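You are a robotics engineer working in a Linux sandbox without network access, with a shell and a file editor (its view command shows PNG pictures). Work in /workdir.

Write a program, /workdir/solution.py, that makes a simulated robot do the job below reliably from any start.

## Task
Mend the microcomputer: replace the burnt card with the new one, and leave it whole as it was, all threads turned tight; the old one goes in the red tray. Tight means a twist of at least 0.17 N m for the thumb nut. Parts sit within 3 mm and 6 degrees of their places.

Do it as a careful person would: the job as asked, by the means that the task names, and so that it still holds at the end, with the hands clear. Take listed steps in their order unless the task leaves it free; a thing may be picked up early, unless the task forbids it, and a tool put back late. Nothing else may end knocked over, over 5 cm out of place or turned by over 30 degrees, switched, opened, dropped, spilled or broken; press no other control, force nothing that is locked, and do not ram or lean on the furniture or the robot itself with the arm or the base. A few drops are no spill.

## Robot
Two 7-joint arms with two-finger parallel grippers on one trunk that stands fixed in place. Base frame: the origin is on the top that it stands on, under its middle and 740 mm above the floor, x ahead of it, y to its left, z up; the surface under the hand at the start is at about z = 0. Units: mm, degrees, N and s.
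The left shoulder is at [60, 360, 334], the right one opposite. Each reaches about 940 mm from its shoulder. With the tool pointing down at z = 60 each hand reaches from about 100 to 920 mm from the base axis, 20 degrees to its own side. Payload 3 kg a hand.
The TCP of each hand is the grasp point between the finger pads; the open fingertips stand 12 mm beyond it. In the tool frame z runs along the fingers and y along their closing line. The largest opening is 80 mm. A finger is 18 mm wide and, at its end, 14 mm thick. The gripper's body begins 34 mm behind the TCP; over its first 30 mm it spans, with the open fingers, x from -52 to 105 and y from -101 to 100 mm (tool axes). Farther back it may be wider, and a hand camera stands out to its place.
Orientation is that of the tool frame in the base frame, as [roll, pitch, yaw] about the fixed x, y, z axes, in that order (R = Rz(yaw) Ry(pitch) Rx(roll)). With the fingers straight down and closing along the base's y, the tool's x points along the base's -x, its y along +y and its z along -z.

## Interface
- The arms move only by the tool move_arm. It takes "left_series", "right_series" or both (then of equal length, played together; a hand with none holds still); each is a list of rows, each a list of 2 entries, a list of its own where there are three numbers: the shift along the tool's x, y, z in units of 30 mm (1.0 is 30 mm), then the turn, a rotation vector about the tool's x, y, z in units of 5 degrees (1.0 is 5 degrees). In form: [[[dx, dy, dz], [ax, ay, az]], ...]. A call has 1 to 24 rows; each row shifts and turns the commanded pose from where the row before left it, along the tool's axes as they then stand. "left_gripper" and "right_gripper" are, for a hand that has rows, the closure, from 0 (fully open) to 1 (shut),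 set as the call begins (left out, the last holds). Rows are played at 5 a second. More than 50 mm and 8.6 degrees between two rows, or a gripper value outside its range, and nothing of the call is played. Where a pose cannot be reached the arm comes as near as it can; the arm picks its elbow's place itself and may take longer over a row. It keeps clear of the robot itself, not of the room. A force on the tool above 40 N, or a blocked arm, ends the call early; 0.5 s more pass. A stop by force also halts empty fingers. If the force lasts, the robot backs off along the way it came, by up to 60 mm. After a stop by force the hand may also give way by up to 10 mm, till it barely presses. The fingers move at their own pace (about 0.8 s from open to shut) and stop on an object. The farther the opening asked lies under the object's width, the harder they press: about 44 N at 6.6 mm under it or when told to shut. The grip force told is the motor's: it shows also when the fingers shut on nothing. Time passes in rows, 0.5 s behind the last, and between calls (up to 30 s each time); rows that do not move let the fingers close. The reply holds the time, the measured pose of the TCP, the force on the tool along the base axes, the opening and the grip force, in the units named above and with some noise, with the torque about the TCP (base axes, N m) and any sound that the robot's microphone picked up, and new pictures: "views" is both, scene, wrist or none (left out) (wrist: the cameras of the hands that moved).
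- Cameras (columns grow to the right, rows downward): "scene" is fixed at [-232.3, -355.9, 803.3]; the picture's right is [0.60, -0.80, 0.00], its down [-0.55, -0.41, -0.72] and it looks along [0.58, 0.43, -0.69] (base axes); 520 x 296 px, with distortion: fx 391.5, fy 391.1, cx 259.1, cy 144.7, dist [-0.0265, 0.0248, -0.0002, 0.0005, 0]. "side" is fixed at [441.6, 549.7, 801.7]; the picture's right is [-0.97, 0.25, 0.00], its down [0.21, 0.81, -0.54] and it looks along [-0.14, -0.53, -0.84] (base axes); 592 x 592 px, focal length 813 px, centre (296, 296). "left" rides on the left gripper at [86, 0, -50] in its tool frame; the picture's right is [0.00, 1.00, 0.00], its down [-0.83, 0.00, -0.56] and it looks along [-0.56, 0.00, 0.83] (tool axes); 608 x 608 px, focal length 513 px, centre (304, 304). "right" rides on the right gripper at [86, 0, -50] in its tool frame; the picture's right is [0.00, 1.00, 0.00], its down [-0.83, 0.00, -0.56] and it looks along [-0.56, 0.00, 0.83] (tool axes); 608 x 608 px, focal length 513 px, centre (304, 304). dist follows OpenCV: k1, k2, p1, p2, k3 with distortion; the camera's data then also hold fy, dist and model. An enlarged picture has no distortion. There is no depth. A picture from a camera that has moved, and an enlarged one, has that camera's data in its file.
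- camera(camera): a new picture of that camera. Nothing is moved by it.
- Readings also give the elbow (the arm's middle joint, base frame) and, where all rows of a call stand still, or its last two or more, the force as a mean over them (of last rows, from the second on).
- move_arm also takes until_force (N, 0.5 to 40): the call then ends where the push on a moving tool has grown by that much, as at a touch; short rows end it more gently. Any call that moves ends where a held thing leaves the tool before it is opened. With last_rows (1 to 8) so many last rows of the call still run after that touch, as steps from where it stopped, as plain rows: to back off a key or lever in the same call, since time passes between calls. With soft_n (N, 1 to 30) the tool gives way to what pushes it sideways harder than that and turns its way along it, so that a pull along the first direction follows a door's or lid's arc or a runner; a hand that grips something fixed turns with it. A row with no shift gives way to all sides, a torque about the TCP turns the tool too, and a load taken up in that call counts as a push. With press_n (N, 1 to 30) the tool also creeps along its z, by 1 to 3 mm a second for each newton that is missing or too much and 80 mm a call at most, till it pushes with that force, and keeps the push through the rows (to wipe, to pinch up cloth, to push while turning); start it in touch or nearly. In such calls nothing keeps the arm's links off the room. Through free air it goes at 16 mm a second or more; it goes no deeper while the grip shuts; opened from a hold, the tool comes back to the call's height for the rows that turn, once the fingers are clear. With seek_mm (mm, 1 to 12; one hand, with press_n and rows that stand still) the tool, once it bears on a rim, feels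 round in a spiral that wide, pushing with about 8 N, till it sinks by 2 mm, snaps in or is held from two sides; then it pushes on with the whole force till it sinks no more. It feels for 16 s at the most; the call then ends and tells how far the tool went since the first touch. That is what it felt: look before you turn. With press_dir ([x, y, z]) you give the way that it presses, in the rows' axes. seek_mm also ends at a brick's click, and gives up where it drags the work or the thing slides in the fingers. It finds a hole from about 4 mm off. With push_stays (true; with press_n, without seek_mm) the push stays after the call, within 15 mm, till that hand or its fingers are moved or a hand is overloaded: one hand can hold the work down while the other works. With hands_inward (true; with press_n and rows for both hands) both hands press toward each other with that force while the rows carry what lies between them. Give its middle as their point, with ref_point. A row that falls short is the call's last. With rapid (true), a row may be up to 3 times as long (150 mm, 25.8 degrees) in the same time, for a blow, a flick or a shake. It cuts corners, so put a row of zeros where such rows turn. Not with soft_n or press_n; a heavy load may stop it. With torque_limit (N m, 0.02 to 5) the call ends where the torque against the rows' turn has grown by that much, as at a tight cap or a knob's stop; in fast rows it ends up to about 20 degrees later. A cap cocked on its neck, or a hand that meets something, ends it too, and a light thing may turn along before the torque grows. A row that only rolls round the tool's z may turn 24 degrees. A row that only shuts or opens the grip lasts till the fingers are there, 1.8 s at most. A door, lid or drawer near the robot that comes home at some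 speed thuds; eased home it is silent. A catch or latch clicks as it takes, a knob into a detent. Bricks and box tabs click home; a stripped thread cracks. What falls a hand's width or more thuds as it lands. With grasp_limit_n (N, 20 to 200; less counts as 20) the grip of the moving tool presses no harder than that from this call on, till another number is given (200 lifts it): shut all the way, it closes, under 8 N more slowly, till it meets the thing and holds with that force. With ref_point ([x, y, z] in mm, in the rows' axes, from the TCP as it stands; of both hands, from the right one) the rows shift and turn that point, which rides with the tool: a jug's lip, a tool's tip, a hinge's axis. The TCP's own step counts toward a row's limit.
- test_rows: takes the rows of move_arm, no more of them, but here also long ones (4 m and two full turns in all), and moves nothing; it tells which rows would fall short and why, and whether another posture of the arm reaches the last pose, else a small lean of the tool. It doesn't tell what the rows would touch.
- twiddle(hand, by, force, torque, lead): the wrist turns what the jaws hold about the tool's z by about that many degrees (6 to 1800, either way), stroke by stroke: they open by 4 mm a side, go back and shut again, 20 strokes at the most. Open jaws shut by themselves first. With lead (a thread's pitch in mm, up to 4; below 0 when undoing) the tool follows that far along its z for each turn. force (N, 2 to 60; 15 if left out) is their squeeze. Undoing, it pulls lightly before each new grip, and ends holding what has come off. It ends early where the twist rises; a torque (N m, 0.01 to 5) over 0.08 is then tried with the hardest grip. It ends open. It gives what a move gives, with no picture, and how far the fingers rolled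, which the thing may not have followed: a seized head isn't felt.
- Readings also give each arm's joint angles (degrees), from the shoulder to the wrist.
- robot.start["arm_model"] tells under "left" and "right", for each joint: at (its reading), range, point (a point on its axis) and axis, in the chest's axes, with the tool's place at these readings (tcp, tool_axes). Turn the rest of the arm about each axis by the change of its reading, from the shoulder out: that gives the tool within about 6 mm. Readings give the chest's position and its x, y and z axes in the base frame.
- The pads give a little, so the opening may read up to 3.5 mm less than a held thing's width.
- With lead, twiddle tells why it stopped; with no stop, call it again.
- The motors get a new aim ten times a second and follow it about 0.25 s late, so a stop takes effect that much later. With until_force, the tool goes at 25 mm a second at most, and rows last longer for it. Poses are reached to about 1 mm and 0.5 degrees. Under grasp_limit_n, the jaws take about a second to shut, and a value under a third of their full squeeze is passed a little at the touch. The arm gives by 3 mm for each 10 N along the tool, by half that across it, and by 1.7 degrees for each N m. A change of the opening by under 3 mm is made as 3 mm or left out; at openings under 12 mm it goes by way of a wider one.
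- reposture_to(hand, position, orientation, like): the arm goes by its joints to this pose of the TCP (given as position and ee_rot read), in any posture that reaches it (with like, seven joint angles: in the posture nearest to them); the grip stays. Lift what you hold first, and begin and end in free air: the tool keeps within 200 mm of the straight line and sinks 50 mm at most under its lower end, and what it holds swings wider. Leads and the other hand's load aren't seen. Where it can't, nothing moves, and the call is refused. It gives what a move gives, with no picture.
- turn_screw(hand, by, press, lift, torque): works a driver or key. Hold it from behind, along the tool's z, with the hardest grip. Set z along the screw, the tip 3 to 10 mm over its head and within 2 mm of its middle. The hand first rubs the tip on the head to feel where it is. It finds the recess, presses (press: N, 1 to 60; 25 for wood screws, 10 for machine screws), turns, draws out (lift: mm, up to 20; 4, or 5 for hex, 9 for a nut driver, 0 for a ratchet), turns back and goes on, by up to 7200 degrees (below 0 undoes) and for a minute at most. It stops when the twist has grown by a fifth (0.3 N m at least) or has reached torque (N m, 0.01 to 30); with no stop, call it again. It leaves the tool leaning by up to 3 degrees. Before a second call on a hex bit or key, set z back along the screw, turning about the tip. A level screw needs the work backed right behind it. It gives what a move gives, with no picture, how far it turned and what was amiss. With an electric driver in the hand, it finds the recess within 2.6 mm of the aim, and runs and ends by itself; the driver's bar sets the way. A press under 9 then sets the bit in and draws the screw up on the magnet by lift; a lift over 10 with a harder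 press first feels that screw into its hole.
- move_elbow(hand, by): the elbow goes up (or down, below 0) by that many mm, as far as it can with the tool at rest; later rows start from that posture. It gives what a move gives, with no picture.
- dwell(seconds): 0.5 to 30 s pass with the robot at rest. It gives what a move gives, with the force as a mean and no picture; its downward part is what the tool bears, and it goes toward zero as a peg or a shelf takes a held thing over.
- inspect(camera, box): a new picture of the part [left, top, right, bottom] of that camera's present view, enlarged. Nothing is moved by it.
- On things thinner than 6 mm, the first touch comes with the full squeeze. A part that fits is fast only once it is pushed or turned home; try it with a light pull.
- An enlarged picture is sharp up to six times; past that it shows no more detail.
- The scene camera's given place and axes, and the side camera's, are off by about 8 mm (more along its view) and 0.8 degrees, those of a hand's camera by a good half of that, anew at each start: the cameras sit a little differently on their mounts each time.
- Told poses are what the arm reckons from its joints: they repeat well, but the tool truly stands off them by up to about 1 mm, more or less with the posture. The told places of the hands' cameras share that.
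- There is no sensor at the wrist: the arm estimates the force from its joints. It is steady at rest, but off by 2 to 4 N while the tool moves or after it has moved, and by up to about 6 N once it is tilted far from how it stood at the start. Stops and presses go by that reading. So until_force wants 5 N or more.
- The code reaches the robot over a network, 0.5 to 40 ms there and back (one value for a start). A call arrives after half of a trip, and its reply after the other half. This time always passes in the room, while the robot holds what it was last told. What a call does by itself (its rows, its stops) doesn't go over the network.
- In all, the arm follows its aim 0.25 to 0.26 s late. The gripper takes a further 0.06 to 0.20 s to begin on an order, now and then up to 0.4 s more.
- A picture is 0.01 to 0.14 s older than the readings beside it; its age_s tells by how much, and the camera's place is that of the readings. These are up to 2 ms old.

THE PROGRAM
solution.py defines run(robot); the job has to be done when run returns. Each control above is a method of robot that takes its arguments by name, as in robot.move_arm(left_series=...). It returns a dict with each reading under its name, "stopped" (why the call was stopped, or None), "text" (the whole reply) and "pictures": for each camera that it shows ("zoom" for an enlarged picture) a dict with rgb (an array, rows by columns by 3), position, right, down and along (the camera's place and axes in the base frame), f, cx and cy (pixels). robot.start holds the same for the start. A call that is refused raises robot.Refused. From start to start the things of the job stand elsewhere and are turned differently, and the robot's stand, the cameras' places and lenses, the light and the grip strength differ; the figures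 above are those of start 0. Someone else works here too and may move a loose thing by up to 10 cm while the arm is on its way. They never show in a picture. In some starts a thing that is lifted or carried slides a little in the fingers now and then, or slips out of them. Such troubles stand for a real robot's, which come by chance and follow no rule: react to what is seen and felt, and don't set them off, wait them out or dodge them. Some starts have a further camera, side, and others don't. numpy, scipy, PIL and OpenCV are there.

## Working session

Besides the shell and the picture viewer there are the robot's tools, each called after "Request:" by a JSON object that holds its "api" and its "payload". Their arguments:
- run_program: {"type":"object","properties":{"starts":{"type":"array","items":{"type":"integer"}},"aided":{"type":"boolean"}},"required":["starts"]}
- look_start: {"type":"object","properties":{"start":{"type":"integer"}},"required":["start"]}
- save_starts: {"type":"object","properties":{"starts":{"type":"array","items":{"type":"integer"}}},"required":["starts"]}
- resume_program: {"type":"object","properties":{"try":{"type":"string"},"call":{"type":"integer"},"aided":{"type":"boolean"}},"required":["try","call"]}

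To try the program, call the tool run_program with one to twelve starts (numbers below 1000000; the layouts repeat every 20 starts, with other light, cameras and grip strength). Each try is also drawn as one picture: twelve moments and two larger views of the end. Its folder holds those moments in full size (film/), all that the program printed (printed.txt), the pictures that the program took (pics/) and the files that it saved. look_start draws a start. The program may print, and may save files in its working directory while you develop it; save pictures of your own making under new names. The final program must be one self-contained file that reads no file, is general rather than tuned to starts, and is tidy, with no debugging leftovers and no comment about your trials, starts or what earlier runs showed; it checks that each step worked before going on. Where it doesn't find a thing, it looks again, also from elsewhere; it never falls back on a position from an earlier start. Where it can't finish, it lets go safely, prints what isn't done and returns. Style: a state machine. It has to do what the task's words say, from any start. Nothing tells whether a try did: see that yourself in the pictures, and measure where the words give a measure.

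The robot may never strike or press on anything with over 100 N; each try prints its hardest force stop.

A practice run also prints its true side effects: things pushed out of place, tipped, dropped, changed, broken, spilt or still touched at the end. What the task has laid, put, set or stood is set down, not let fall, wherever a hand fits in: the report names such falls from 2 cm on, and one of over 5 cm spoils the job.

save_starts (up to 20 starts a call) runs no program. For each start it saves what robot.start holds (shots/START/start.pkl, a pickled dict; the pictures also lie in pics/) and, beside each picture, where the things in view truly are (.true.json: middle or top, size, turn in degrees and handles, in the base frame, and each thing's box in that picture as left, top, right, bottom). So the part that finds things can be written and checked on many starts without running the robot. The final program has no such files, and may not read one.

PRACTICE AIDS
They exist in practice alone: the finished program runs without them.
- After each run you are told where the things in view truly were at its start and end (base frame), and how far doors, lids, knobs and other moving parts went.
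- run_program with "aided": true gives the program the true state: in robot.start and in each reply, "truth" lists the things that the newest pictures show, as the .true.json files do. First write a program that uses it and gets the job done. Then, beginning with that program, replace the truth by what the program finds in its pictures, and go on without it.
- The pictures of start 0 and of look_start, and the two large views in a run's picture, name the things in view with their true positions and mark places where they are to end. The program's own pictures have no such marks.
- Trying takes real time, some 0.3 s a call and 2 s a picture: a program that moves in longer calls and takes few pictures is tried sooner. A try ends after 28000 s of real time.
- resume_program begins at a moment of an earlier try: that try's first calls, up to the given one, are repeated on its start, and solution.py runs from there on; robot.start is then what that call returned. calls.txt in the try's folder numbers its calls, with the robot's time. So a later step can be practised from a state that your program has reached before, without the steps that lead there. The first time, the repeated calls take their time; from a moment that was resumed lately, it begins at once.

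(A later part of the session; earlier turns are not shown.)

```bash
cd /workdir/dev; cat things.py
```

```text
HALF_TURNS = np.array([pose(), *(pose(R=turn(axis, 180)) for axis in 'xyz')])


def blobs(view, colour, size):
    """The middles of the picture's best patches of a colour and about this size (mm)."""
    span, image = view.span(size), view.colours[colour] * view.clear
    level = cv2.GaussianBlur(cv2.blur(image, (span, span)) - cv2.blur(image, (3 * span, 3 * span)), (0, 0), span / 8)
    found = []
    while len(found) < 40 and level.max() > 0.12:
        row, column = np.unravel_index(level.argmax(), level.shape)
        found.append((column, row))
        cv2.circle(level, (int(column), int(row)), span, 0, -1)
    return np.array(found, float).reshape(-1, 2)


class Patch:
    """Points of a thing that have a colour. Given a normal, they show only from that side."""
    sharpness = 1

    def __init__(self, colour, points, normal=None, grazing=0.15):
        self.colour, self.points, self.normal, self.grazing = colour, np.array(points, float), normal, grazing

    def shown(self, view, poses):
        """Where the points are at each pose, and how well they face the camera."""
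        spots = carry_each(poses, self.points)
        if self.normal is None:
            return spots, 1.0
        sight = view.eye - spots[:, 0]
        facing = np.sum(sight * (poses[:, :3, :3] @ self.normal), 1) / np.linalg.norm(sight, axis=1)
        return spots, ramp(facing, self.grazing, self.grazing + 0.25)[:, None]


class Halo(Patch):
    """A ring that faces the camera and keeps a margin round some points of a thing."""
    RING = arc((0, 0, 0), 1, count=20).points

    def __init__(self, colour, points, margin, sharpness=1):
        super().__init__(colour, points)
        self.margin, self.sharpness = margin, sharpness

    def shown(self, view, poses):
        spots, ring = carry_each(poses, self.points), self.RING @ view.T[:3, :3].T
        middle = spots.mean(1, keepdims=True)
        return middle + (((spots - middle) @ ring.T).max(1) + self.margin)[..., None] * ring, 1.0


def painted(views, poses, paint):
    """How well the pictures' colours agree with a list of patches at each of several poses, from 0 to 1."""
    total, weight = 0.3 * np.log(0.3), 0.3
    for view in views:
        for patch in paint:
            spots, facing = patch.shown(view, poses)
            uv = view.project(spots)
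            seen = view.sees(uv) * facing
            agreement = np.sum(view.sample(view.colours[patch.colour], uv) * seen, 1) / (seen.sum(1) + 1e-6)
            total, weight = total + seen.mean(1) * np.log(agreement ** patch.sharpness + 0.02), weight + seen.mean(1)
    return np.exp(total / weight)


def orientations(leans, yaws, rolls=(0,)):
    return np.array([turn('z', yaw) @ turn('x', lean) @ turn('y', roll) for lean in leans for yaw in yaws for roll in rolls])


class Thing:
    """A part of the job. `T` is its pose, or None while it is lost; `last` is the pose it was last known in.

    For finding it, a kind of thing gives its `paint` and `solids`, the `centre` and `size` of its first patch,
    the `heights` at which that may be, and the `turns` it may lie in. For holding it, it gives the `handle` point
    and how far beyond the TCP that should be (`depth`); the fingers close along its x axis. It comes free within
    `lift` mm and `pull` N, lies on the bench at the tilts `rests`, and is fitted with the hand's tilt within `leans`.
    It can be drawn along the bench by pressing on one of its `pads`. A flat thing can be pinched by its faces,
    with the fingers at one of the `gapes`; it then hangs free within `drop` mm.
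    """
    slack, axes, halo, level, leans, contrast, gapes = (3, 3, 2, 3, 3, 3), [1, 2], [], 3, (-15, 20), 1.0, ()

    def __init__(self, name):
        self.name, self.T, self.last, self.twin = name, None, None, None

    def lose(self, last=None):
        self.T, self.last = None, self.last if last is None else last

    @property
    def middle(self):
        return carry(self.last, self.centre)

    @property
    def bottom(self):
        return carry(self.last, self.cloud)[:, 2].min()

    def guesses(self, views, near=None, heights=None):
        """Rough poses with their scores, best first: a few at each patch of its colour."""
        colour, found = self.paint[0].colour, []
        seeds = blobs(views[0], colour, self.size)
        if near is not None:
            seeds = seeds[np.linalg.norm(views[0].on_plane(seeds, near[2]) - near, axis=1) < 75][:4]
        core = [Patch(colour, self.centre + self.size * block(*[(-0.3, 0.3)] * 3, 0.3))] + self.halo
        turns = np.array([pose(-R @ self.centre, R) for R in self.turns])
        for uv in seeds[:8]:
            middles = np.array([pose(views[0].on_plane(uv, z) + shift) for z in heights or self.heights
                                for shift in self.size * block((-0.2, 0.2), (-0.2, 0.2), (0, 0), 0.1)])
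            middles = middles[np.argsort(-painted(views, middles @ pose(-self.centre), core))[:30]]
            likely = turns[np.argsort(-self.likeness(views, middles[0] @ turns))[:200]]
            poses = (middles[:, None] @ likely).reshape(-1, 4, 4)
            scores = self.likeness(views, poses)
            for _ in range(1 if near is None else 3):
                best = poses[scores.argmax()]
                found.append(self.polish(views, best))
                scores[np.sum(poses[:, :3, self.axes] * best[:3, self.axes], 1).min(1) > 0.9] = 0
        return sorted(found, key=first, reverse=True)

    def candidates(self, views, near=None):
        """Rough poses from two pictures, best first."""
        guesses = [guess for pair in (views, views[::-1]) if pair for guess in self.guesses(pair, near)]
        return sorted(((score, T) for score, T in guesses if score > 0.35 and not self.is_twin(T)), key=first, reverse=True)

    def shortlist(self, views, near):
        return self.candidates(views, near)[:10]

    def identify(self, views, near):
        """How sure it is, from about 1 on, that the thing lies near a point, and its pose there."""
        def judged(score, T, reaches):
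            merit, T = self.refit(views, T, reaches)
            sure = merit * self.possible(T[None])[0] + score / 2 + 0.04 * self.kept_turn(T)
            return sure * (not self.is_twin(T)), T, score

        fits = sorted((judged(*guess, (18, 10, 6, 3, 2)) for guess in self.shortlist(views, near)), key=first)
        jolts = nudge(np.random.default_rng(0).normal(size=(8, 6)) * self.slack * (0.4, 0.4, 0.4, 1.5, 1.5, 1.5))
        fits += [judged(score, T @ jolt, (8, 5, 3, 2)) for _, T, score in fits[-4:] for jolt in jolts]
        return max(fits, key=first, default=(0, None))[:2]

    def likeness(self, views, poses):
        return painted(views, poses, self.paint) * self.possible(poses)

    def possible(self, poses):
        """1 for each pose that it can have, down to 0 for one that takes it through something."""
        return ramp((poses[:, 2, :3] @ self.cloud.T).min(1) + poses[:, 2, 3], -16, -5)

    def polish(self, views, T):
        """The score and the pose near T that the colours bear out best."""
        trials = np.random.default_rng(0).normal(size=(150, 6)) * self.slack * (1, 1, 1, 3, 3, 3)
        about = pose(self.centre)
        for scale in (1.0, 0.7, 0.5, 0.3):
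            scores = self.likeness(views, T @ about @ nudge(scale * trials) @ inv(about))
            T = T @ about @ nudge(scale * trials[np.argsort(-scores)[:8]].mean(0)) @ inv(about)
        return self.likeness(views, T[None])[0], T

    def model_at(self, T):
        return Model(self.solids)

    def refit(self, views, T, reaches=(12, 6, 3, 2)):
        """A better pose near T, and how well edges and colours bear it out, from 0 to 1."""
        T, share = fit(views, self.model_at(T), T, self.slack, reaches)
        len(views) > 1 or note('    refit', self.name, show(T), 'share %.2f' % share, self.paint and painted(views, T[None], self.paint).round(2))  #dev
        return share / self.contrast * min(1, painted(views, T[None], self.paint)[0] / 0.6 if self.paint else 1), T

    def measure(self, view):
        return self.refit([view], self.T)

    def is_twin(self, T):
        """True if a pose is that of the other thing of its kind."""
        if self.twin is None or self.twin.last is None:
            return False
        return np.linalg.norm(carry(T - self.twin.last, [self.handle, self.cloud.mean(0)]), axis=1).min() < 0.6 * self.width

    def kept_turn(self, T):
        """1 if a pose is turned like the last one, down to -1 for the opposite."""
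        return np.sum(T[:3, self.axes] * self.last[:3, self.axes], 0).min()

    def fit_in_hand(self, view, tool, hold):
        """Seeks it round its supposed place between the fingers. Returns the share of edges found and the hold."""
        about = pose(carry(hold, self.handle))
        slides = np.insert(block((-9, 9), (-6, 15), (-48, 48), 3), [1, 2, 3], 0, axis=1)
        slides = slides[np.argsort(np.linalg.norm(slides * (1, 1, 1, 1, 0.5, 1), axis=1))]
        starts = tool @ about @ nudge(slides) @ inv(about) @ hold
        best = (0.0, starts[0])
        for T in self.likely_starts(view, starts):
            T, share = fit([view], self.model_in_hand, T, (1, 3, 3, 5, 1.5, 1.5), (12, 6, 3, 2))
            note('    in hand', show(inv(tool) @ T), 'share %.2f' % share)  #dev
            best = max(best, (share - self.doubt(view, T), T), key=first)
            if best[0] > self.sure:
                break
        return best[0], inv(tool) @ best[1]

    def doubt(self, view, T):
        """How much the colours speak against a pose in the hand."""
        return 0

    def likely_starts(self, view, starts):
        """Most often it has kept its place or sunk straight down."""
        return [*(raised(starts[0], -depth) for depth in range(0, 24, 3)), *starts[1:24]]

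    def laid_flat(self, T):
        return T

    def grip(self, T, R):
        """The tool pose with the orientation R that takes it at the pose T."""
        return self.off_floor(T, pose(carry(T, self.handle), R) @ pose((0, 0, -self.depth)))

    def off_floor(self, T, tool):
        """Raises a tool pose till the fingertips are clear of what the thing lies on."""
        floor = max(carry(T, self.cloud)[:, 2].min(), 0)
        return raised(tool, max(0, floor + 1.2 - carry(tool, finger_cloud(self.opening))[:, 2].min()))

    def is_pinched(self, hold):
        return False

    def squared(self, hold):
        """A hold as the closed fingers make it: centred, and with its x axis on their line."""
        if abs(hold[1, 2]) > 0.6 or self.is_pinched(hold):
            return hold
        x, z = np.array([0, np.copysign(1, hold[1, 0]), 0]), hold[:3, 2] * (1, 0, 1)
        z = z / np.linalg.norm(z)
        return pose(carry(hold, self.handle) * (1, 0, 1), np.column_stack([x, np.cross(z, x), z])) @ pose(-self.handle)


class Tray(Thing):
    FLOOR = 4.0
    rim = np.vstack([block((x, x), (-57, 57), (26, 26)) for x in (-57, 57)]
                    + [block((-57, 57), (y, y), (26, 26)) for y in (-57, 57)])
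    cloud = np.vstack([rim, block((-50, 50), (-50, 50), (0, 0), 25)])
    solids = [box((-57.5, 57.5), (-57.5, 57.5), (0, 26), 2)]
    paint = [Patch('red', block((-53, 53), (-53, 53), (24, 24), 13)), Patch('not red', rim * (1.13, 1.13, 1))]
    centre, size, heights, turns = np.array([0, 0, 24]), 90, [24], orientations([0], range(-45, 45, 5))
    slack, contrast = (4, 4, 0, 0, 0, 3), 0.65


class Card(Thing):
    """Its frame lies in the middle of the tab's top, with the chips toward -y. It is held by the tab's ends."""
    cloud = np.vstack([block((-35, 35), (0, 0), (-70, -12)), block((-18, 18), (-4.5, 4.5), (-16, 0), 18)])
    solids = [box((-18, 18), (-4.5, 4.5), (-16, 0), 1), box((-35, 35), (-0.8, 0.8), (-62, -12)),
              box((-17.5, 27.5), (-0.8, 0.8), (-70, -61))]
    body = np.vstack([block((-35, 35), (0, 0), (-62, -12), 2), block((-17, 27), (0, 0), (-70, -64), 2),
                      block((-18, 18), (-4.5, 4.5), (-16, 0), 3)])
    tab = Model([box((-18, 18), (-4.5, 4.5), (-8, 8), 1)])
    chips = np.array([(x, 0, z) for x in (-21, -7, 7, 21) for z in (-30, -35, -49)], float)
    board = np.vstack([block((x, x), (0, 0), (-57, -15), 7) for x in (-32, 32)] + [chips])
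    paint = [Patch('yellow', block((-16, 16), (-2.5, 2.5), (-14, -2), 5)), Patch('board', board),
             Patch('not green', chips - (0, 3, 0), (0, -1, 0)), Patch('green', chips, (0, 1, 0)),
             Halo('not yellow', block((-17, 17), (-4, 4), (-15, -1), 40), 2.5, sharpness=4)]
    foot = [Patch('yellow', block((-15, 25), (0, 0), (-68.5, -64), 1.5)), Patch('green', block((-33, 33), (0, 0), (-60.5, -60.5), 2))]
    centre, size, heights = np.array([0, 0, -8]), 14, range(4, 150, 3)
    turns = np.vstack([orientations((0, 15, -15, 88, -88), range(0, 360, 10)),
                       orientations((0, 15, -15), range(0, 360, 15), (-70, -45, -30, -15, 15, 30, 45, 70)),
                       orientations((0, 20, -20), range(0, 360, 20), range(95, 266, 24)),
                       orientations((30, -30, 50, -50, 70, -70), range(0, 360, 20), range(-90, 91, 30))])
    handle, depth, width, opening, squeeze, lift, pull = np.array([0, 0, -8]), 10.4, 35.5, 50, 60, 45, 9
    rests, leans, model_in_hand, sure, gapes, drop = (90, -90), (-17, 28), Model(solids), 0.84, (13, 20), 90
    pads = np.array([(0, 0, -8), (0, 0, -35), (-18, 0, -35), (18, 0, -35), (0, 0, -52)])

    def __init__(self, name, cage):
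        super().__init__(name)
        self.cage, self.handled = cage, False

    def possible(self, poses):
        return super().possible(poses) * ramp(self.cage.clash(carry_each(poses, self.cloud)), 0.25, 0.02)

    def shortlist(self, views, near):
        """In the cage the board hardly stands out, so the tab is also fitted alone, and then tried every way round."""
        found, about, tabs = super().shortlist(views, near), pose(self.handle), []
        for (_, T), roll in product(found, (0, 30, -30)):
            T, share = fit(views, self.tab, T @ about @ pose(R=turn('x', roll)), (4, 4, 4, 25, 20, 20), (14, 8, 5, 3, 2))
            tabs.append((-share * painted(views, (T @ inv(about))[None], self.paint[:1] + self.paint[4:])[0], T))
        poses = [T @ half_turn @ inv(about) for _, T in sorted(tabs, key=first)[:4] for half_turn in HALF_TURNS]
        return found + [(self.likeness(views, T[None])[0], T) for T in poses]

    def model_at(self, T):
        """Standing, it is in its stand or in the cage, and only its top shows."""
        return self.top if tilt_of(T) < 25 else Model(self.solids)

    def top(self, eye):
        edges = Model(self.solids)(eye)
        return edges.where(edges.points[:, 2] > -27)

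    def kept_turn(self, T):
        """A card that fell from the hand and still stands will hardly have turned its back."""
        kept = super().kept_turn(T) * self.handled
        return 5 * kept if kept < 0 and max(tilt_of(T), tilt_of(self.last)) < 30 else kept

    def fit_in_hand(self, view, tool, hold):
        """In the hand, it shows plainly which side has the chips."""
        self.handled = True
        holds = np.array([hold, hold @ pose(R=turn('z', 180))])
        supposed, turned = painted([view], tool @ holds, self.paint)
        return super().fit_in_hand(view, tool, holds[int(turned > max(1.8 * supposed, 0.6))])

    def laid_flat(self, T):
        """The pose it would have if it fell over where it leans."""
        down = np.copysign(1, T[2, 1]) * UP
        x = np.cross(down, T[:3, 2])
        x /= np.linalg.norm(x) + 1e-9
        middle = carry(T, (0, 0, -35)) * (1, 1, 0) + 4 * UP
        return pose(middle, np.column_stack([x, down, np.cross(x, down)])) @ pose((0, 0, 35))

    def likely_starts(self, view, starts):
        return [starts[0], *starts[np.argsort(-painted([view], starts, self.paint + self.foot))[:8]], *starts[1:12]]

    def doubt(self, view, T):
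        """The rows of chips have edges like the board's foot; the gold contacts tell them apart."""
        foot, whole = (painted([view], T[None], paint)[0] for paint in (self.foot, self.paint))
        return 0.12 * ramp(foot, 0.55, 0.2) + 0.2 * ramp(whole, 0.7, 0.4)

    def is_pinched(self, hold):
        return abs(hold[1, 1]) > 0.6

    def pinches(self, T, opening):
        """Tool poses for taking a card that stands on edge by its faces, anywhere along its top."""
        found, yaw = [], yaw_of(T[:, 1:]) + 90
        for half, tilt in product((0, 180), (0, -18, 18)):
            tool = hand_pose(*carry(T, (0, 0, -35)), yaw + half, tilt)
            x, y, z = carry(inv(tool) @ T, self.body).T
            for along, depth in product(range(-42, 43, 6), (6, 10, 15)):
                under = np.abs(x - along) < 9
                tip = z[under].min(initial=np.inf) + depth
                between = y[under & (z < tip)]
                if len(between) > 20 and np.ptp(between) < opening - 7 and tip - z.min() < 40:
                    found.append(tool @ pose((along, (between.min() + between.max()) / 2, tip - FINGERTIP)))
        return found if abs(T[2, 1]) < 0.75 else []

    def weakness(self, hold):
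        """A cost for a pinch that has little of the card in it."""
        return 500 / np.sum(np.all(np.abs(carry(hold, self.body)) < (9, 20, FINGERTIP), 1))

    def scoop(self, hold):
        """The tool's move before it shuts for a pinch."""
        return pose()

    def hanging(self, hold):
        """The hold that comes of a pinch, the tool pose over the origin in which it is let go, and the room it falls in."""
        return hold, hand_pose(0, 0, 40), block((-50, 50), (-60, 60), (0, 0))

    def grips(self, T):
        """The fingers may lean any way about the tab's length or stand to one side, and end just short of the board."""
        found = []
        for side, yaw, lean in product((0, 3.5, -3.5, 7, -7), (90, -90), range(-120, 121, 5)):
            tool = self.grip(T @ pose((0, side, 0)), (T @ hand_pose(0, 0, 0, yaw, lean))[:3, :3])
            finger = carry(inv(T) @ tool, block((-9, 9), (0, 0), (-8, FINGERTIP), 1))
            level = finger[np.abs(finger[:, 1]) < 2, 2]
            if len(level) > 20 and tilt_of(tool) > 123 and side * T[2, 1] > -2:
                found.append(self.off_floor(T, pose(T[:3, 2] * (-10.9 - level.min())) @ tool))
        return found


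class BurntCard(Card):
    paint = [Patch('yellow', block((-16, -4), (-2.5, 2.5), (-14, -2), 4)), *Card.paint[1:3], Card.paint[4],
             Patch('not yellow', block((5, 9), (-2, 2), (-10, -4), 3))]
    centre, size, leans = np.array([-10, 0, -8]), 11, (-180, 180)


class Nut(Thing):
    """Its frame lies in the middle of its top. `side` tells its stud; `height` is how far above its seat it is on it."""
    LENGTH = 17.0
    cloud = np.vstack([arc((0, 0, z), radius, count=16).points for radius, z in ((12, 0), (12, -10), (6.5, -LENGTH))])
    solids = [round_body(((11.7, 0), (12.6, -0.9), (12.6, -9.4), (11.7, -10.3))), round_body(((6.5, -9.5), (6.5, -LENGTH)))]
    hole = arc((0, 0, 0), 3.5, count=20, hole=True)
    halo = [Halo('not dark', [(0, 0, -5)], 19)]
    paint = [Patch('dark', np.vstack([arc((0, 0, z), 10.5, count=12).points for z in (-1.5, -8.5)])), *halo,
             Patch('dark', arc((0, 0, 0), 5, count=6).points, (0, 0, 1)),
             Patch('yellow', arc((0, 0, -15.5), 4, count=8).points, (0, 0, -1), -0.3)]
    centre, size, heights = np.array([0, 0, -5]), 18, range(5, 141, 3)
    turns = np.vstack([orientations((0, 180), [0]), orientations((25, 49, 70, 90, 120, 150), range(0, 360, 15))])
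    slack, axes, level = (3, 3, 2, 4, 4, 0), [2], 12
    handle, depth, width, opening, squeeze, lift, pull = centre, 6.0, 23.5, 36, 30, 10, 6
    rests, model_in_hand, sure = (0,), Model(solids, [hole]), 0.88
    pads = np.vstack([centre, arc(centre, 9, count=4).points])

    def __init__(self, name, side):
        super().__init__(name)
        self.side, self.height = side, 0.0

    def lose(self, last=None):
        super().lose(last)
        self.height = None

    def likeness(self, views, poses):
        """Its colours tell little of its tilt; in doubt, it is upright."""
        return super().likeness(views, poses) * (0.95 + 0.05 * ramp(poses[:, 2, 2], 0.9, 1))

    def model_at(self, T):
        return Model(self.solids if tilt_of(T) > 25 else self.solids[:1], [self.hole])

    def grips(self, T):
        """Any way round, with the middle or the edge of the pads; for a nut that lies, also squarely across its axis."""
        yaws, tilts = list(range(0, 360, 15)), [0, -12, -22, 25, 40, 50]
        if 10 < tilt_of(T) < 170:
            yaws += [np.degrees(np.arctan2(T[1, 2], T[0, 2])) + half for half in (0, 180)]
            tilts += [min(tilt_of(T), 50)]
        return [self.off_floor(T, self.grip(T, hand_pose(0, 0, 0, yaw, tilt)[:3, :3]) @ pose((aside, 0, 0)))
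                for yaw, tilt, aside in product(yaws, tilts, (0, 6))]


class Lid(Thing):
    """Its frame lies in the middle of its top face, y through the holes. It is held across its handle."""
    cloud = np.vstack([block((-45, 45), (-82, 82), (-2, -2)), block((-7, 7), (-20, 20), (23, 23))])
    solids = [box((-45, 45), (-82, 82), (-2, 0))]
    paint, centre, heights = None, np.zeros(3), (2, 12, LID_TOP, LID_TOP + 9)
    handle, depth, width, opening, squeeze, lift, pull = np.array([0, 0, 10]), 5.0, 13.5, 34, 40, 16, 9
    rests, model_in_hand, sure, gapes, drop = (0,), staticmethod(lid_model), 0.93, (22, 36), 160
    pads = np.array([(0, 0, 20), (-28, 0, 0), (28, 0, 0), (0, -48, 0), (0, 48, 0), *product((-25, 25), (-66, 66), [0])])
    faces = [Patch('dark', block((-4, 4), (-15, 15), (15, 15), 4), UP), Patch('not dark', block((-8, 8), (-15, 15), (0, 0), 4), -UP)]
    BITE, LAYING = 13.0, 42.0

    def guesses(self, views, near=None, heights=None):
        """Level poses at the given heights; without them, poses of any tilt."""
        middle, half = (views[0].on_plane(views[0].centre, 50), 200) if near is None else (near, 70)
        yaws = np.arange(-90, 90, 3) + (0 if self.last is None else yaw_of(self.last))
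        if heights is not None:
            return spot_lid(views[0], middle, half, heights, yaws)
        found = spot_lid(views[0], middle, half, self.heights, yaws) + spot_tilted_lid(views[0])
        return [(score, self.right_way(views, T)) for score, T in found]

    def right_way(self, views, T):
        """Puts the handle on the face that shows one. Of the two turns that look alike, the one nearer to its last counts."""
        poses = T @ HALF_TURNS
        return poses[np.argmax(painted(views, poses, self.faces) * self.possible(poses) + poses[:, :3, 1] @ self.last[:3, 1] / 100)]

    def measure(self, view):
        """The vent slots repeat, so the whole pattern is sought too."""
        starts = [self.T] + [T for _, T in self.guesses([view], self.T[:3, 3], [self.T[2, 3]])]
        return max((self.refit([view], T) for T in starts), key=first)

    def model_at(self, T):
        return lid_model

    def grips(self, T):
        return [self.grip(T, (T @ hand_pose(0, 0, 0, yaw))[:3, :3]) for yaw in (90, -90)]

    def pinches(self, T, opening):
        """Tool poses for taking a lid that is steep or upside down by an edge, which may lie slanted between the fingers."""
        found = []
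        for (yaw, half, length), along, slant, side in product(
                ((0, 45, 60), (180, 45, 60), (90, 82, 30), (-90, 82, 30)), np.linspace(-1, 1, 7), range(-60, 61, 4), (90, -90)):
            across = self.BITE * np.tan(np.radians(slant))
            tool = (T @ upright(0, 0, -1, yaw) @ pose((half, along * length, 0), turn('y', slant - 90))
                    @ upright(-across / 2, 0, self.BITE - FINGERTIP, side))
            if 1.2 * abs(across) < opening - 8 and tilt_of(tool) > 140:
                found.append(tool)
        return found if tilt_of(T) > 25 else []

    def weakness(self, hold):
        """A cost for a pinch that is off to one side of its middle."""
        return np.hypot(*hold[:2, 3]) / 3

    def scoop(self, hold):
        """The lower finger tips a slanted plate up first, or shutting would squeeze it out."""
        inward, up = hold[:3, 3] * (0, 1, 1), -np.sign(hold[2, 2]) * hold[:3, 2]
        length = np.linalg.norm(inward)
        return pose(ramp(abs(hold[2, 2]), 0.5, 0.87) * (28 * inward / length + 0.55 * length * up))

    def hanging(self, hold):
        """It swings into line with the fingers, and is let go aslant, so that it falls with its handle up."""
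        up = np.sign(hold[1, 2])
        edge = pose((0, 0, FINGERTIP - self.BITE))
        hold = edge @ pose(R=turn('x', -np.degrees(np.arctan(hold[2, 2] / hold[1, 2])))) @ inv(edge) @ hold
        hold[1, 3] = up
        tool = hand_pose(0, 0, 0) @ pose(R=turn('x', -up * self.LAYING))
        tool = raised(tool, 4 - carry(tool, np.vstack([HAND_BODY, carry(hold, self.cloud)]))[:, 2].min())
        points = carry(tool @ hold, self.cloud)
        return hold, tool, points - np.outer(points[:, 2], 0.6 * tool[:3, 2])


class Cage(Lid):
    """It has the frame of its closed lid. While it is open, it is seen by the tops of the cards in it."""
    SLOTS, TAB_TOP = (42, 14, -14, -42), -4.4
    cloud = np.vstack([block((-54, 54), (-82, 82), (-LID_TOP, -LID_TOP)), block((-54, 54), (-82, 82), (-75, -75)),
                       block((-44, 44), (-78, 78), (-3, -3)), [(0, STUD_Y, 12), (0, -STUD_Y, 12)]])
    tabs = [Patch('red', block((-16, 16), (40, 44), (-18, -6), 5)), Patch('blue', block((-16, 16), (-16, -12), (-18, -6), 5))]
    centre, size, closed, filled = np.array([0, 42, -12]), 14, True, SLOTS

    @property
    def slack(self):
        return (3, 3, 1, 0.4, 0.4, 2) if self.closed else (3, 3, 0, 0, 0, 2)

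    @property
    def turns(self):
        return orientations([0], yaw_of(self.last) + np.arange(-60, 61, 4))

    @property
    def paint(self):
        return None if self.closed else self.tabs

    @property
    def pillars(self):
        """Its floor, end walls, studs, rails, guides and cards."""
        found = [(0, 0, 54, 82, -85)]
        for s in (-1, 1):
            found += [(0, s * STUD_Y, 43, 7, -3), (0, s * STUD_Y, 3, 3, 12), (s * 40, 0, 2, 65, -35)]
            found += [(s * 36.5, y, 3.5, 5, -25) for y in self.SLOTS]
        return found + [(0, y, *size) for y in self.filled for size in ((18, 4.5, self.TAB_TOP), (35, 1, self.TAB_TOP - 12))]

    def clash(self, points):
        """For each set of points, the share that is cut off from the rest by the cage's sides or its cards."""
        x, y, z = np.moveaxis(carry(inv(self.last), points), -1, 0)
        bays = np.where((np.abs(x) < 42) & (np.abs(y) < STUD_Y), np.searchsorted(sorted(self.filled), y), -1)
        shares = np.array([np.mean((bays == bay) & (z < -20), -1) for bay in range(-1, 5)])
        return shares.sum(0) - shares.max(0)

    def slot(self, y):
        """The pose of a card that is home in a slot."""
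        return self.T @ pose((0, y, self.TAB_TOP))

    def model_at(self, T):
        return lid_model if self.closed else self.card_tops

    def refit(self, *arguments):
        merit, T = super().refit(*arguments)
        return merit, upright(*T[:2, 3], LID_TOP, yaw_of(T))

    def card_tops(self, eye):
        tops = [Solid(solid.corners + (0, y, self.TAB_TOP)) for y in self.filled for solid in Card.solids[:2]]
        edges = Model(tops, screens=[box((-43, 43), (y - 7, y + 7), (-80, -3)) for y in (-STUD_Y, STUD_Y)])(eye)
        return edges.where(edges.points[:, 2] > -24)

    def guesses(self, views, near=None, heights=None):
        if self.closed:
            return Lid.guesses(self, views, near, [LID_TOP])
        return Thing.guesses(self, views, near, [LID_TOP + self.centre[2]])
```

```bash
cd /workdir/dev; sed -n 1,420p job.py
```

```text
STAND, STANDING_TOP = block((-42, 42), (-24, 24), (-32, -32)), 76.0
STAND_PILLARS = [(0, 0, 44, 22, -66), (-36.5, 0, 3.5, 5, -32), (36.5, 0, 3.5, 5, -32)]
PITCH, THREAD = 1.0, 6.3
LOW_TILTS, PIVOT_TILTS = (-20, 50), (-49, 68)
PRESS_OPENING, GIVE = 12.0, 0.3


class Job:
    """The state machine and what it knows of the bench."""
    PATIENCE = 12

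    def __init__(self, robot):
        self.robot = robot
        self.left, self.right = Arm(robot, 'left'), Arm(robot, 'right')
        self.arm, self.room, self.stand, self.slot, self.presses = self.left, None, None, None, 0
        self.misses, self.doubts, self.looked_from = [], [], []
        self.cage, self.lid, self.tray = Cage('cage'), Lid('lid'), Tray('red tray')
        self.old, self.new = BurntCard('burnt card', self.cage), Card('new card', self.cage)
        self.nuts = right, left = Nut('right nut', -1), Nut('left nut', 1)
        self.old.twin, self.new.twin, right.twin, left.twin = self.new, self.old, left, right
        # A nut is turned by the arm from the other side, whose wrist has room to roll there.
        self.usual = {right: self.left, left: self.right, self.lid: self.left, self.old: self.left, self.new: self.right}
        self.states = {
            'survey the bench': (self.survey,),
            'undo the right nut': (self.undo, right),
            'put the right nut aside': (self.park, right),
            'undo the left nut': (self.undo, left),
            'put the left nut aside': (self.park, left),
            'put the lid aside': (self.park, self.lid),
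            'pull the burnt card': (self.pull,),
            'lay the burnt card in the tray': (self.scrap,),
            'put the new card in its slot': (self.insert,),
            'press the new card home': (self.seat,),
            'put the lid on': (self.close,),
            'set the right nut on its stud': (self.set_nut, right),
            'tighten the right nut': (self.tighten, right),
            'set the left nut on its stud': (self.set_nut, left),
            'tighten the left nut': (self.tighten, left),
            'take the hands away': (self.withdraw,),
        }

    def run(self, state='survey the bench'):
        """Each state checks its own result. It returns a state to go back to, or None to go on; trouble repeats it."""
        names, entries = list(self.states), Counter()
        while state:
            entries[state] += 1
            if entries[state] > self.PATIENCE:
                return self.give_up(names[names.index(state):])
            action, *things = self.states[state]
            mark(self, state)  #dev
            try:
                state = action(*things) or (names + [None])[names.index(state) + 1]
            except (Trouble, self.robot.Refused) as trouble:
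                print(f'{state}: {trouble}')
                note('TROUBLE', state, trouble)  #dev
                self.back_off()
        print('The microcomputer is mended.')

    def trying(self):
        return suppress(Trouble, self.robot.Refused)

    def back_off(self):
        """Gets the hand free after trouble, and the arm into a good posture."""
        arm = self.arm
        with self.trying():
            if not arm.load and 8 < arm.width < 45:
                arm.open(arm.width + 10)
            if arm.z < 170:
                self.lift() if arm.load else arm.feel(raised(arm.T, 45), 12, 5)
        with self.trying():
            if arm.twisted and self.room:
                arm.raise_elbow()
                for goal in (raised(arm.T, 320 - arm.z), self.over_cage(arm, 320)):
                    if arm.z < 290:
                        arm.play(arm.rows(arm.path((arm.T, goal), 20), 20), until_force=9)
                if arm.z > 240:
                    arm.swing(self.over_cage(arm, 320))

    def give_up(self, undone):
        arm = self.arm
        with self.trying():
            if arm.load:
                self.put_down()
        with self.trying():
            if arm.load:
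                arm.feel(raised(arm.T, -arm.z), 6, 4)
        with self.trying():
            if arm.load:
                self.release()
        with self.trying():
            self.withdraw()
        print('Not done:', '; '.join(undone))

    # Moving about

    def over_cage(self, arm, z, y=0.0):
        """A tool pose above the cage, with the camera on the arm's own side."""
        return self.cage.last @ hand_pose(0, y, z - LID_TOP, 90 * arm.sense)

    def route(self, stops, step):
        """A path from the hand through some poses, raised over whatever stands under it, with its cost."""
        arm = self.arm
        path = np.vstack([arm.T[None]] + [arm.path(ends, step, 3)[1:] for ends in zip([arm.T] + stops, stops)])
        safe = self.room.safe_heights(path, arm.cloud)
        safe = safe + 10 if arm.load else np.maximum(safe, 150)
        safe = np.minimum(np.maximum.accumulate(safe), np.maximum.accumulate(safe[::-1])[::-1])
        path[:, 2, 3] = np.maximum(path[:, 2, 3], maximum_filter1d(safe, 7, mode='nearest'))
        strain = np.minimum(arm.strain(path), 100)
        return safe.max() + 6 * (strain.max() + strain.mean()) + len(path) / 2, path

    def travel(self, goal, **options):
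        """Brings the working hand to a pose: up, across and down. Where room is tight, it turns at a point off the line."""
        arm = self.arm
        step = 25 if arm.load else 35
        routes = [self.route([goal], step)]
        if routes[0][0] > 280:
            points = [point for radius in (70, 140) for point in arc((arm.T + goal)[:3, 3] / 2, radius, count=8).points]
            routes += [self.route([pose(point, arm.T[:3, :3]), pose(point, goal[:3, :3]), goal], step) for point in points]
        note('    routes', np.round([cost for cost, _ in routes])) if len(routes) > 1 else None  #dev
        path = min(routes, key=first)[1]
        arm.rise(path[0, 2, 3], step)
        arm.go_along(path[::3], step, **options)
        arm.raise_elbow()
        if arm.z > goal[2, 3] + 2:
            arm.descend(goal) if arm.load else arm.go(goal, 20)

    def other(self, arm):
        return self.right if arm is self.left else self.left

    def use(self, arm):
        """Makes this the working arm."""
        if arm is not self.arm:
            self.withdraw()
            self.arm = arm
            arm.swing(arm.round_shoulder(0, 380))
            arm.swing(self.over_cage(arm, 360))
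        if arm.mount is None:
            self.calibrate()
        return arm

    def withdraw(self):
        if self.room:
            self.travel(self.over_cage(self.arm, 360))
        self.arm.stand_by()

    # Looking

    def found(self, thing, T):
        """Notes where a thing is, and with it whatever it stands in or carries."""
        thing.T = thing.last = upright(*T[:3, 3], yaw_of(T)) if tilt_of(T) < thing.level else T
        self.room.place(thing.name, carry(T, thing.cloud))
        compare(thing)  #dev
        if thing is self.new and tilt_of(T) < 10 and abs(T[2, 3] - STANDING_TOP) < 8:
            self.stand = upright(*T[:2, 3], STANDING_TOP, yaw_of(T))
            self.room.place('stand', carry(self.stand, STAND))
        if thing is self.cage and self.cage.closed:
            self.found(self.lid, T)
            for nut in self.nuts:
                if nut.height is not None:
                    self.on_stud(nut, nut.height)

    def stud(self, nut, height):
        """The pose of a nut on its stud, this high above its seat."""
        return self.cage.T @ pose((0, nut.side * STUD_Y, nut.LENGTH + height))

    def on_stud(self, nut, height):
        nut.height = height
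        self.found(nut, self.stud(nut, height))

    def spot_cage(self, views):
        """Finds the closed cage roughly, in pictures by a camera that is not calibrated yet."""
        guesses = [guess for view in views for guess in self.lid.guesses([view], None, SEEMING_HEIGHTS)]
        if not guesses:
            raise Trouble('the microcomputer cannot be found')
        T = max(guesses, key=first)[1]
        self.cage.last = upright(*T[:2, 3], LID_TOP, yaw_of(T))

    def calibrate(self):
        """Finds where the working hand's camera truly sits, from three views of the closed lid."""
        arm, views = self.arm, []
        arm.go(self.over_cage(arm, 300))
        self.spot_cage([arm.look()])
        arm.go(self.over_cage(arm, 220))
        middle = arm.heading(arm.T)
        for yaw in (middle - 90 * arm.sense, middle + 90 * arm.sense, middle):
            arm.roll_to(yaw)
            views.append(arm.look())
        result = calibrate(views, self.cage.last)
        if result is None:
            raise Trouble('the lid is not seen clearly')
        arm.mount, self.cage.T = result
        self.cage.last = self.cage.T
        note('    mount', show(arm.mount))  #dev

    def confirm(self, thing):
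        """Checks that a thing is still where it was, and measures it anew. Returns the picture.

        A thing that was doubted in a place and then found there again is merely hidden from here.
        """
        view, before = self.arm.look(), thing.T
        merit, T = thing.measure(view)
        if merit < 0.5:
            if any(distance(before, doubt) < 3 for doubt in self.doubts):
                return view
            self.doubts.append(before)
            thing.lose()
            raise Trouble(f'the {thing.name} is not where it was')
        self.found(thing, T)
        if distance(T, before) > 10:
            raise Trouble(f'the {thing.name} has moved')
        return view

    def see_cage(self, arm, z, y=0.0):
        """Measures the cage, which stands loose, with the arm that is to work on it."""
        self.locate(self.cage)
        self.travel(self.over_cage(self.use(arm), z, y))
        return self.confirm(self.cage)

    def regard(self):
        """Measures how the load lies in the fingers."""
        arm, thing = self.arm, self.arm.load
        share, hold = thing.fit_in_hand(arm.look(at_load=True), arm.T, arm.hold)
        if share > 0.5:
            arm.hold = hold
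        note('    hold', show(arm.hold), 'lean %.1f share %.2f' % (lean_of(arm.hold), share)); compare(thing, arm.T @ arm.hold)  #dev

    def views_of(self, place, height):
        """Pictures of a place from two sides, by an arm that can take them; none if neither can."""
        wanted = np.array([upright(*place, yaw) @ pose(R=turn('y', tilt)) @ hand_pose(64 - 0.45 * height, 0, height)
                           for yaw in range(0, 360, 20) for tilt in (0, -15, 20, 40)])
        for arm in [self.arm] if self.arm.load else [self.arm, self.other(self.arm)]:
            tools = wanted.copy()
            tools[:, 2, 3] = np.maximum(tools[:, 2, 3], self.room.safe_heights(tools, arm.cloud))
            eyes = carry_each(tools, EYE[None])[:, 0]
            sights = (eyes - place) / np.linalg.norm(eyes - place, axis=1)[:, None]
            hidden = self.room.gap(np.linspace(place, eyes, 16, axis=1)[:, 2:], 4) < 0
            costs = (arm.strain(tools) + (tools - wanted)[:, 2, 3] / 8 + 12 * hidden + 5 * np.arccos(-tools[:, 2, 2].clip(-1, 1))
                     + np.abs(arm.heading(tools) - arm.heading(arm.T)) / 90
                     + 2 * sum(np.linalg.norm(eyes - eye, axis=1) < 40 for eye in self.looked_from))
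            chosen = []
            for k in np.argsort(costs)[:np.sum(costs < 22)]:
                if np.all(sights[chosen] @ sights[k] < 0.9) and arm.reaches(tools[k]):
                    chosen.append(k)
                if len(chosen) == 2:
                    self.use(arm)
                    self.looked_from += list(eyes[chosen])
                    return [self.travel(T, opening=None if arm.load else 80) or arm.look() for T in tools[chosen]]
        return []

    def places_to_examine(self, thing):
        """Under its last place; then wherever something like it shows, over wider and wider rings about that."""
        near, tried = thing.middle, []
        yield np.r_[near[:2], min(near[2], self.room.height(near[None], 12) + 15)]
        for radius, count in ((0, 1), (170, 6), (340, 10)):
            places = arc(near * (1, 1, 0), radius, count=count).points
            for place in places[self.room.height(places[:, None], 0) < Room.WALL]:
                for score, T in thing.candidates(self.views_of(place, 290))[:4]:
                    spot = carry(T, thing.centre)
                    if np.linalg.norm(spot - place) < 220 and all(np.linalg.norm(spot - other) > 25 for other in tried):
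                        tried.append(spot)
                        yield spot

    def locate(self, thing):
        """Seeks a thing that is lost. A nut may turn out to have fallen on its stud."""
        if thing.T is not None or thing is self.arm.load:
            return
        self.looked_from, best = [], (0, None)
        for count, place in enumerate(self.places_to_examine(thing)):
            best = max(best, thing.identify(self.views_of(place, 150), place), key=first)
            note('    examine', thing.name, place, round(best[0], 2), show(best[1]))  #dev
            if best[0] > max(1.13 - 0.03 * count, 1):
                break
        if best[0] < 0.95:
            raise Trouble(f'the {thing.name} cannot be found')
        self.found(thing, best[1])
        if thing in self.nuts and thing.bottom > LID_TOP - 5 and tilt_of(thing.T) < 20:
            self.see_cage(self.arm, 200)
            offset = carry(inv(self.stud(thing, 0)), thing.T[:3, 3])
            if np.hypot(*offset[:2]) < 4 and offset[2] < THREAD + 3:
                self.on_stud(thing, offset[2])

    # Taking and putting

    def able(self, thing, arm, hold):
        """True if this arm can bring a thing to its place, holding it this way round."""
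        if thing in (self.lid, self.new):
            goal = self.cage.last if thing is self.lid else self.cage.slot(self.slot)
            yaw = arm.heading(goal @ inv(hold))
            return np.isfinite(arm.strain(hand_pose(*goal[:3, 3], yaw)))
        return arm is self.usual[thing]

    def hindrance(self, thing, arm, hold):
        """0 for a hold in which a thing can go to its place; else a cost for the changes of grip it needs."""
        lean, across = lean_of(hold), abs(hold[1, 2])
        beyond = max(thing.leans[0] - lean, lean - thing.leans[1], 0)
        turning = 30 + beyond / 3 + 30 * (thing is self.new and not self.can_pivot(thing, arm, hold))
        awry = 90 * across * (across > 0.3) + 100 * thing.is_pinched(hold)
        return 30 * (not self.able(thing, arm, hold)) + turning * (beyond > 0) + awry

    def can_pivot(self, thing, arm, hold):
        by_tab = thing is self.new and not thing.is_pinched(hold)
        return by_tab and self.able(thing, arm, hold) and PIVOT_TILTS[0] + 6 < lean_of(hold) < PIVOT_TILTS[1] - 6

    def tightness(self, thing, tools, opening):
        """Of some tool poses at a thing, those that the hand fits in, each with a cost for how little room the fingers have."""
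        tools = np.reshape(tools, (-1, 4, 4))
        self.room.remove(thing.name)
        crowding = np.maximum(*(self.room.crowding(drawn_back(tools, back), opening) for back in (0, 25)))
        self.room.place(thing.name, carry(thing.T, thing.cloud))
        tools, costs = tools[crowding < 100], crowding[crowding < 100]
        for T, pillars in ((self.cage.last, self.cage.pillars), (self.stand, STAND_PILLARS)):
            costs = costs + (0 if T is None else 3 * rubbing(inv(T) @ tools, opening, pillars))
        return zip(costs, tools)

    def plan_grip(self, thing):
        """The arm and tool pose of the best way to take a thing, and its tightness."""
        options = []
        for tight, T in self.tightness(thing, thing.grips(thing.T), thing.opening):
            hold = inv(T) @ thing.T
            aside = np.hypot(*carry(inv(hold), (0, 0, thing.depth))[:2])
            cost = tight + 0.15 * abs(lean_of(hold)) + 30 * abs(hold[1, 2]) + 2 * aside + 12 * self.missed(T, 15, 12)
            options += [(cost + arm.strain(T) + 8 * (arm is not self.usual[thing]) + self.hindrance(thing, arm, hold), arm, T, tight)
                        for arm in (self.left, self.right)]
        for cost, arm, T, tight in sorted(options, key=first):
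            if arm.reaches(T) and arm.reaches(drawn_back(T, 45)):
                note('    grip', arm.hand, round(cost, 1), 'tight', round(tight), show(T))  #dev
                return arm, T, tight
        return None, None, np.inf

    def missed(self, T, shift, angle):
        """How often the hand has failed at a pose about like this one."""
        return sum(distance(T, miss) < shift and angle_between(T, miss) < angle for miss in self.misses)

    def plan_drag(self, thing):
        """The arm and the tool poses for drawing a thing along the bench to where it can be gripped; None for both if none."""
        room, flat = self.room, thing.laid_flat(thing.T)
        room.remove(thing.name)
        ways, costs = room.ways_out(carry(flat, thing.cloud))
        grips = (ways[:, -1:] @ np.array(thing.grips(flat))[::5]).reshape(-1, 4, 4)
        ease = room.crowding(grips, thing.opening) + np.minimum(self.left.strain(grips), self.right.strain(grips))
        costs += np.minimum(ease.reshape(len(ways), -1).min(1), 120)
        tools = np.array([drawn_back(hand_pose(*pad + (4 + abs(tilt) / 4) * UP, yaw, tilt), FINGERTIP)
                          for pad in carry(thing.T, thing.pads) for yaw in range(0, 360, 10) for tilt in (0, -20, 20, 35, 50)])
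        tools = tools[room.crowding(tools, PRESS_OPENING) < 100]
        awkward = 30 * (1 + tools[:, 2, 2]) + [8 * self.missed(T, 12, 180) for T in tools]
        options = []
        for k in np.argsort(costs)[:60]:
            paths = (ways[k, ::3, None] @ tools).reshape(-1, 4, 4)
            crowding = room.crowding(paths, PRESS_OPENING).reshape(5, -1).max(0)
            for arm in (self.left, self.right):
                total = costs[k] + awkward + crowding + arm.strain(paths).reshape(5, -1).max(0) + 3 * (arm is not self.arm)
                options += [(total[j], arm, ways[k] @ tools[j]) for j in np.argsort(total)[:4] if total[j] < 260 and crowding[j] < 100]
        room.place(thing.name, carry(thing.T, thing.cloud))
        for cost, arm, path in sorted(options, key=first):
            if abs(arm.heading(path[-1]) - arm.heading(path[0])) < 90 and arm.reaches(path[0]) and arm.reaches(path[-1]):
                note('    drag', arm.hand, round(cost, 1), show(path[0]), show(path[-1]))  #dev
                return arm, path
        return None, None

    def drag(self, thing):
        """Presses the fingertips on a thing and draws it out into the open. False if there is no way to."""
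        arm, path = self.plan_drag(thing)
        if arm is None:
            return False
        self.use(arm)
        self.travel(raised(path[0], 45), opening=PRESS_OPENING)
        self.misses.append(path[0])
        thing.lose()
        if not arm.feel(raised(path[0], 8), 7, 5) and not arm.feel(raised(path[0], -14), 5, 1.2):
            raise Trouble(f'the fingers missed the {thing.name}')
        way = path @ inv(path[0])
        arm.play(arm.rows(way @ arm.T, 2.5), press_n=5, press_dir=(-arm.T[2, :3]).tolist())
        thing.lose(way[-1] @ thing.laid_flat(thing.last))
        arm.go(raised(arm.T, 45), 15)
        return True

    def plan_pinch(self, thing, worst):
        """The arm, tool pose and opening of the best way to take a thing by its faces, if that is less tight than `worst`."""
        options = []
        for opening in thing.gapes:
            for tight, T in self.tightness(thing, thing.pinches(thing.T, opening), opening):
                tight += 20 * self.missed(T, 10, 180)
                options += [(tight + thing.weakness(inv(T) @ thing.T) + arm.strain(T) + 3 * (arm is not self.arm), arm, T, opening)
                            for arm in (self.left, self.right) if tight < worst]
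        for cost, arm, T, opening in sorted(options, key=first):
            if arm.reaches(T) and arm.reaches(drawn_back(T, 45)):
                note('    pinch', arm.hand, round(cost, 1), 'worst', round(min(worst, 999)), opening, show(T))  #dev
                return arm, T, opening
        return None, None, None

    def fish(self, thing, worst):
        """Lifts a wedged card or an upset lid by its faces, and lays it on the bench. False if there is no way to."""
        arm, grip, opening = self.plan_pinch(thing, worst)
        if arm is None:
            return False
        self.use(arm)
        self.travel(drawn_back(grip, 45), opening=opening)
        self.approach(grip)
        self.misses.append(grip)
        hold, low, footprint = thing.hanging(inv(arm.T) @ thing.T)
        arm.feel(arm.T @ thing.scoop(inv(arm.T) @ thing.T), 8, 3)
        arm.shut(thing)
        if arm.width < 0.3 or arm.feel(raised(arm.T, thing.drop), 12, 2.5):
            arm.open(opening)
            thing.lose()
            raise Trouble(f'the {thing.name} cannot be lifted by its faces')
        thing.T = arm.T @ hold
        self.hold(thing)
        again = hand_pose(*footprint.mean(0)[:2], 18)
        spot = self.spot_for(low, footprint, (self.usual[thing], again), (arm, again), (arm, low))
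        self.travel(raised(spot @ low, 70))
        arm.feel(spot @ low, 5, 2)
        self.release(steady=False)
        return True

    def lies_loose(self, thing):
        """True unless a thing is in or on the cage, or is a card that stands in its stand."""
        outside = np.any(np.abs(carry(inv(self.cage.last) @ thing.T, thing.cloud.mean(0))[:2]) > (44, 80))
```

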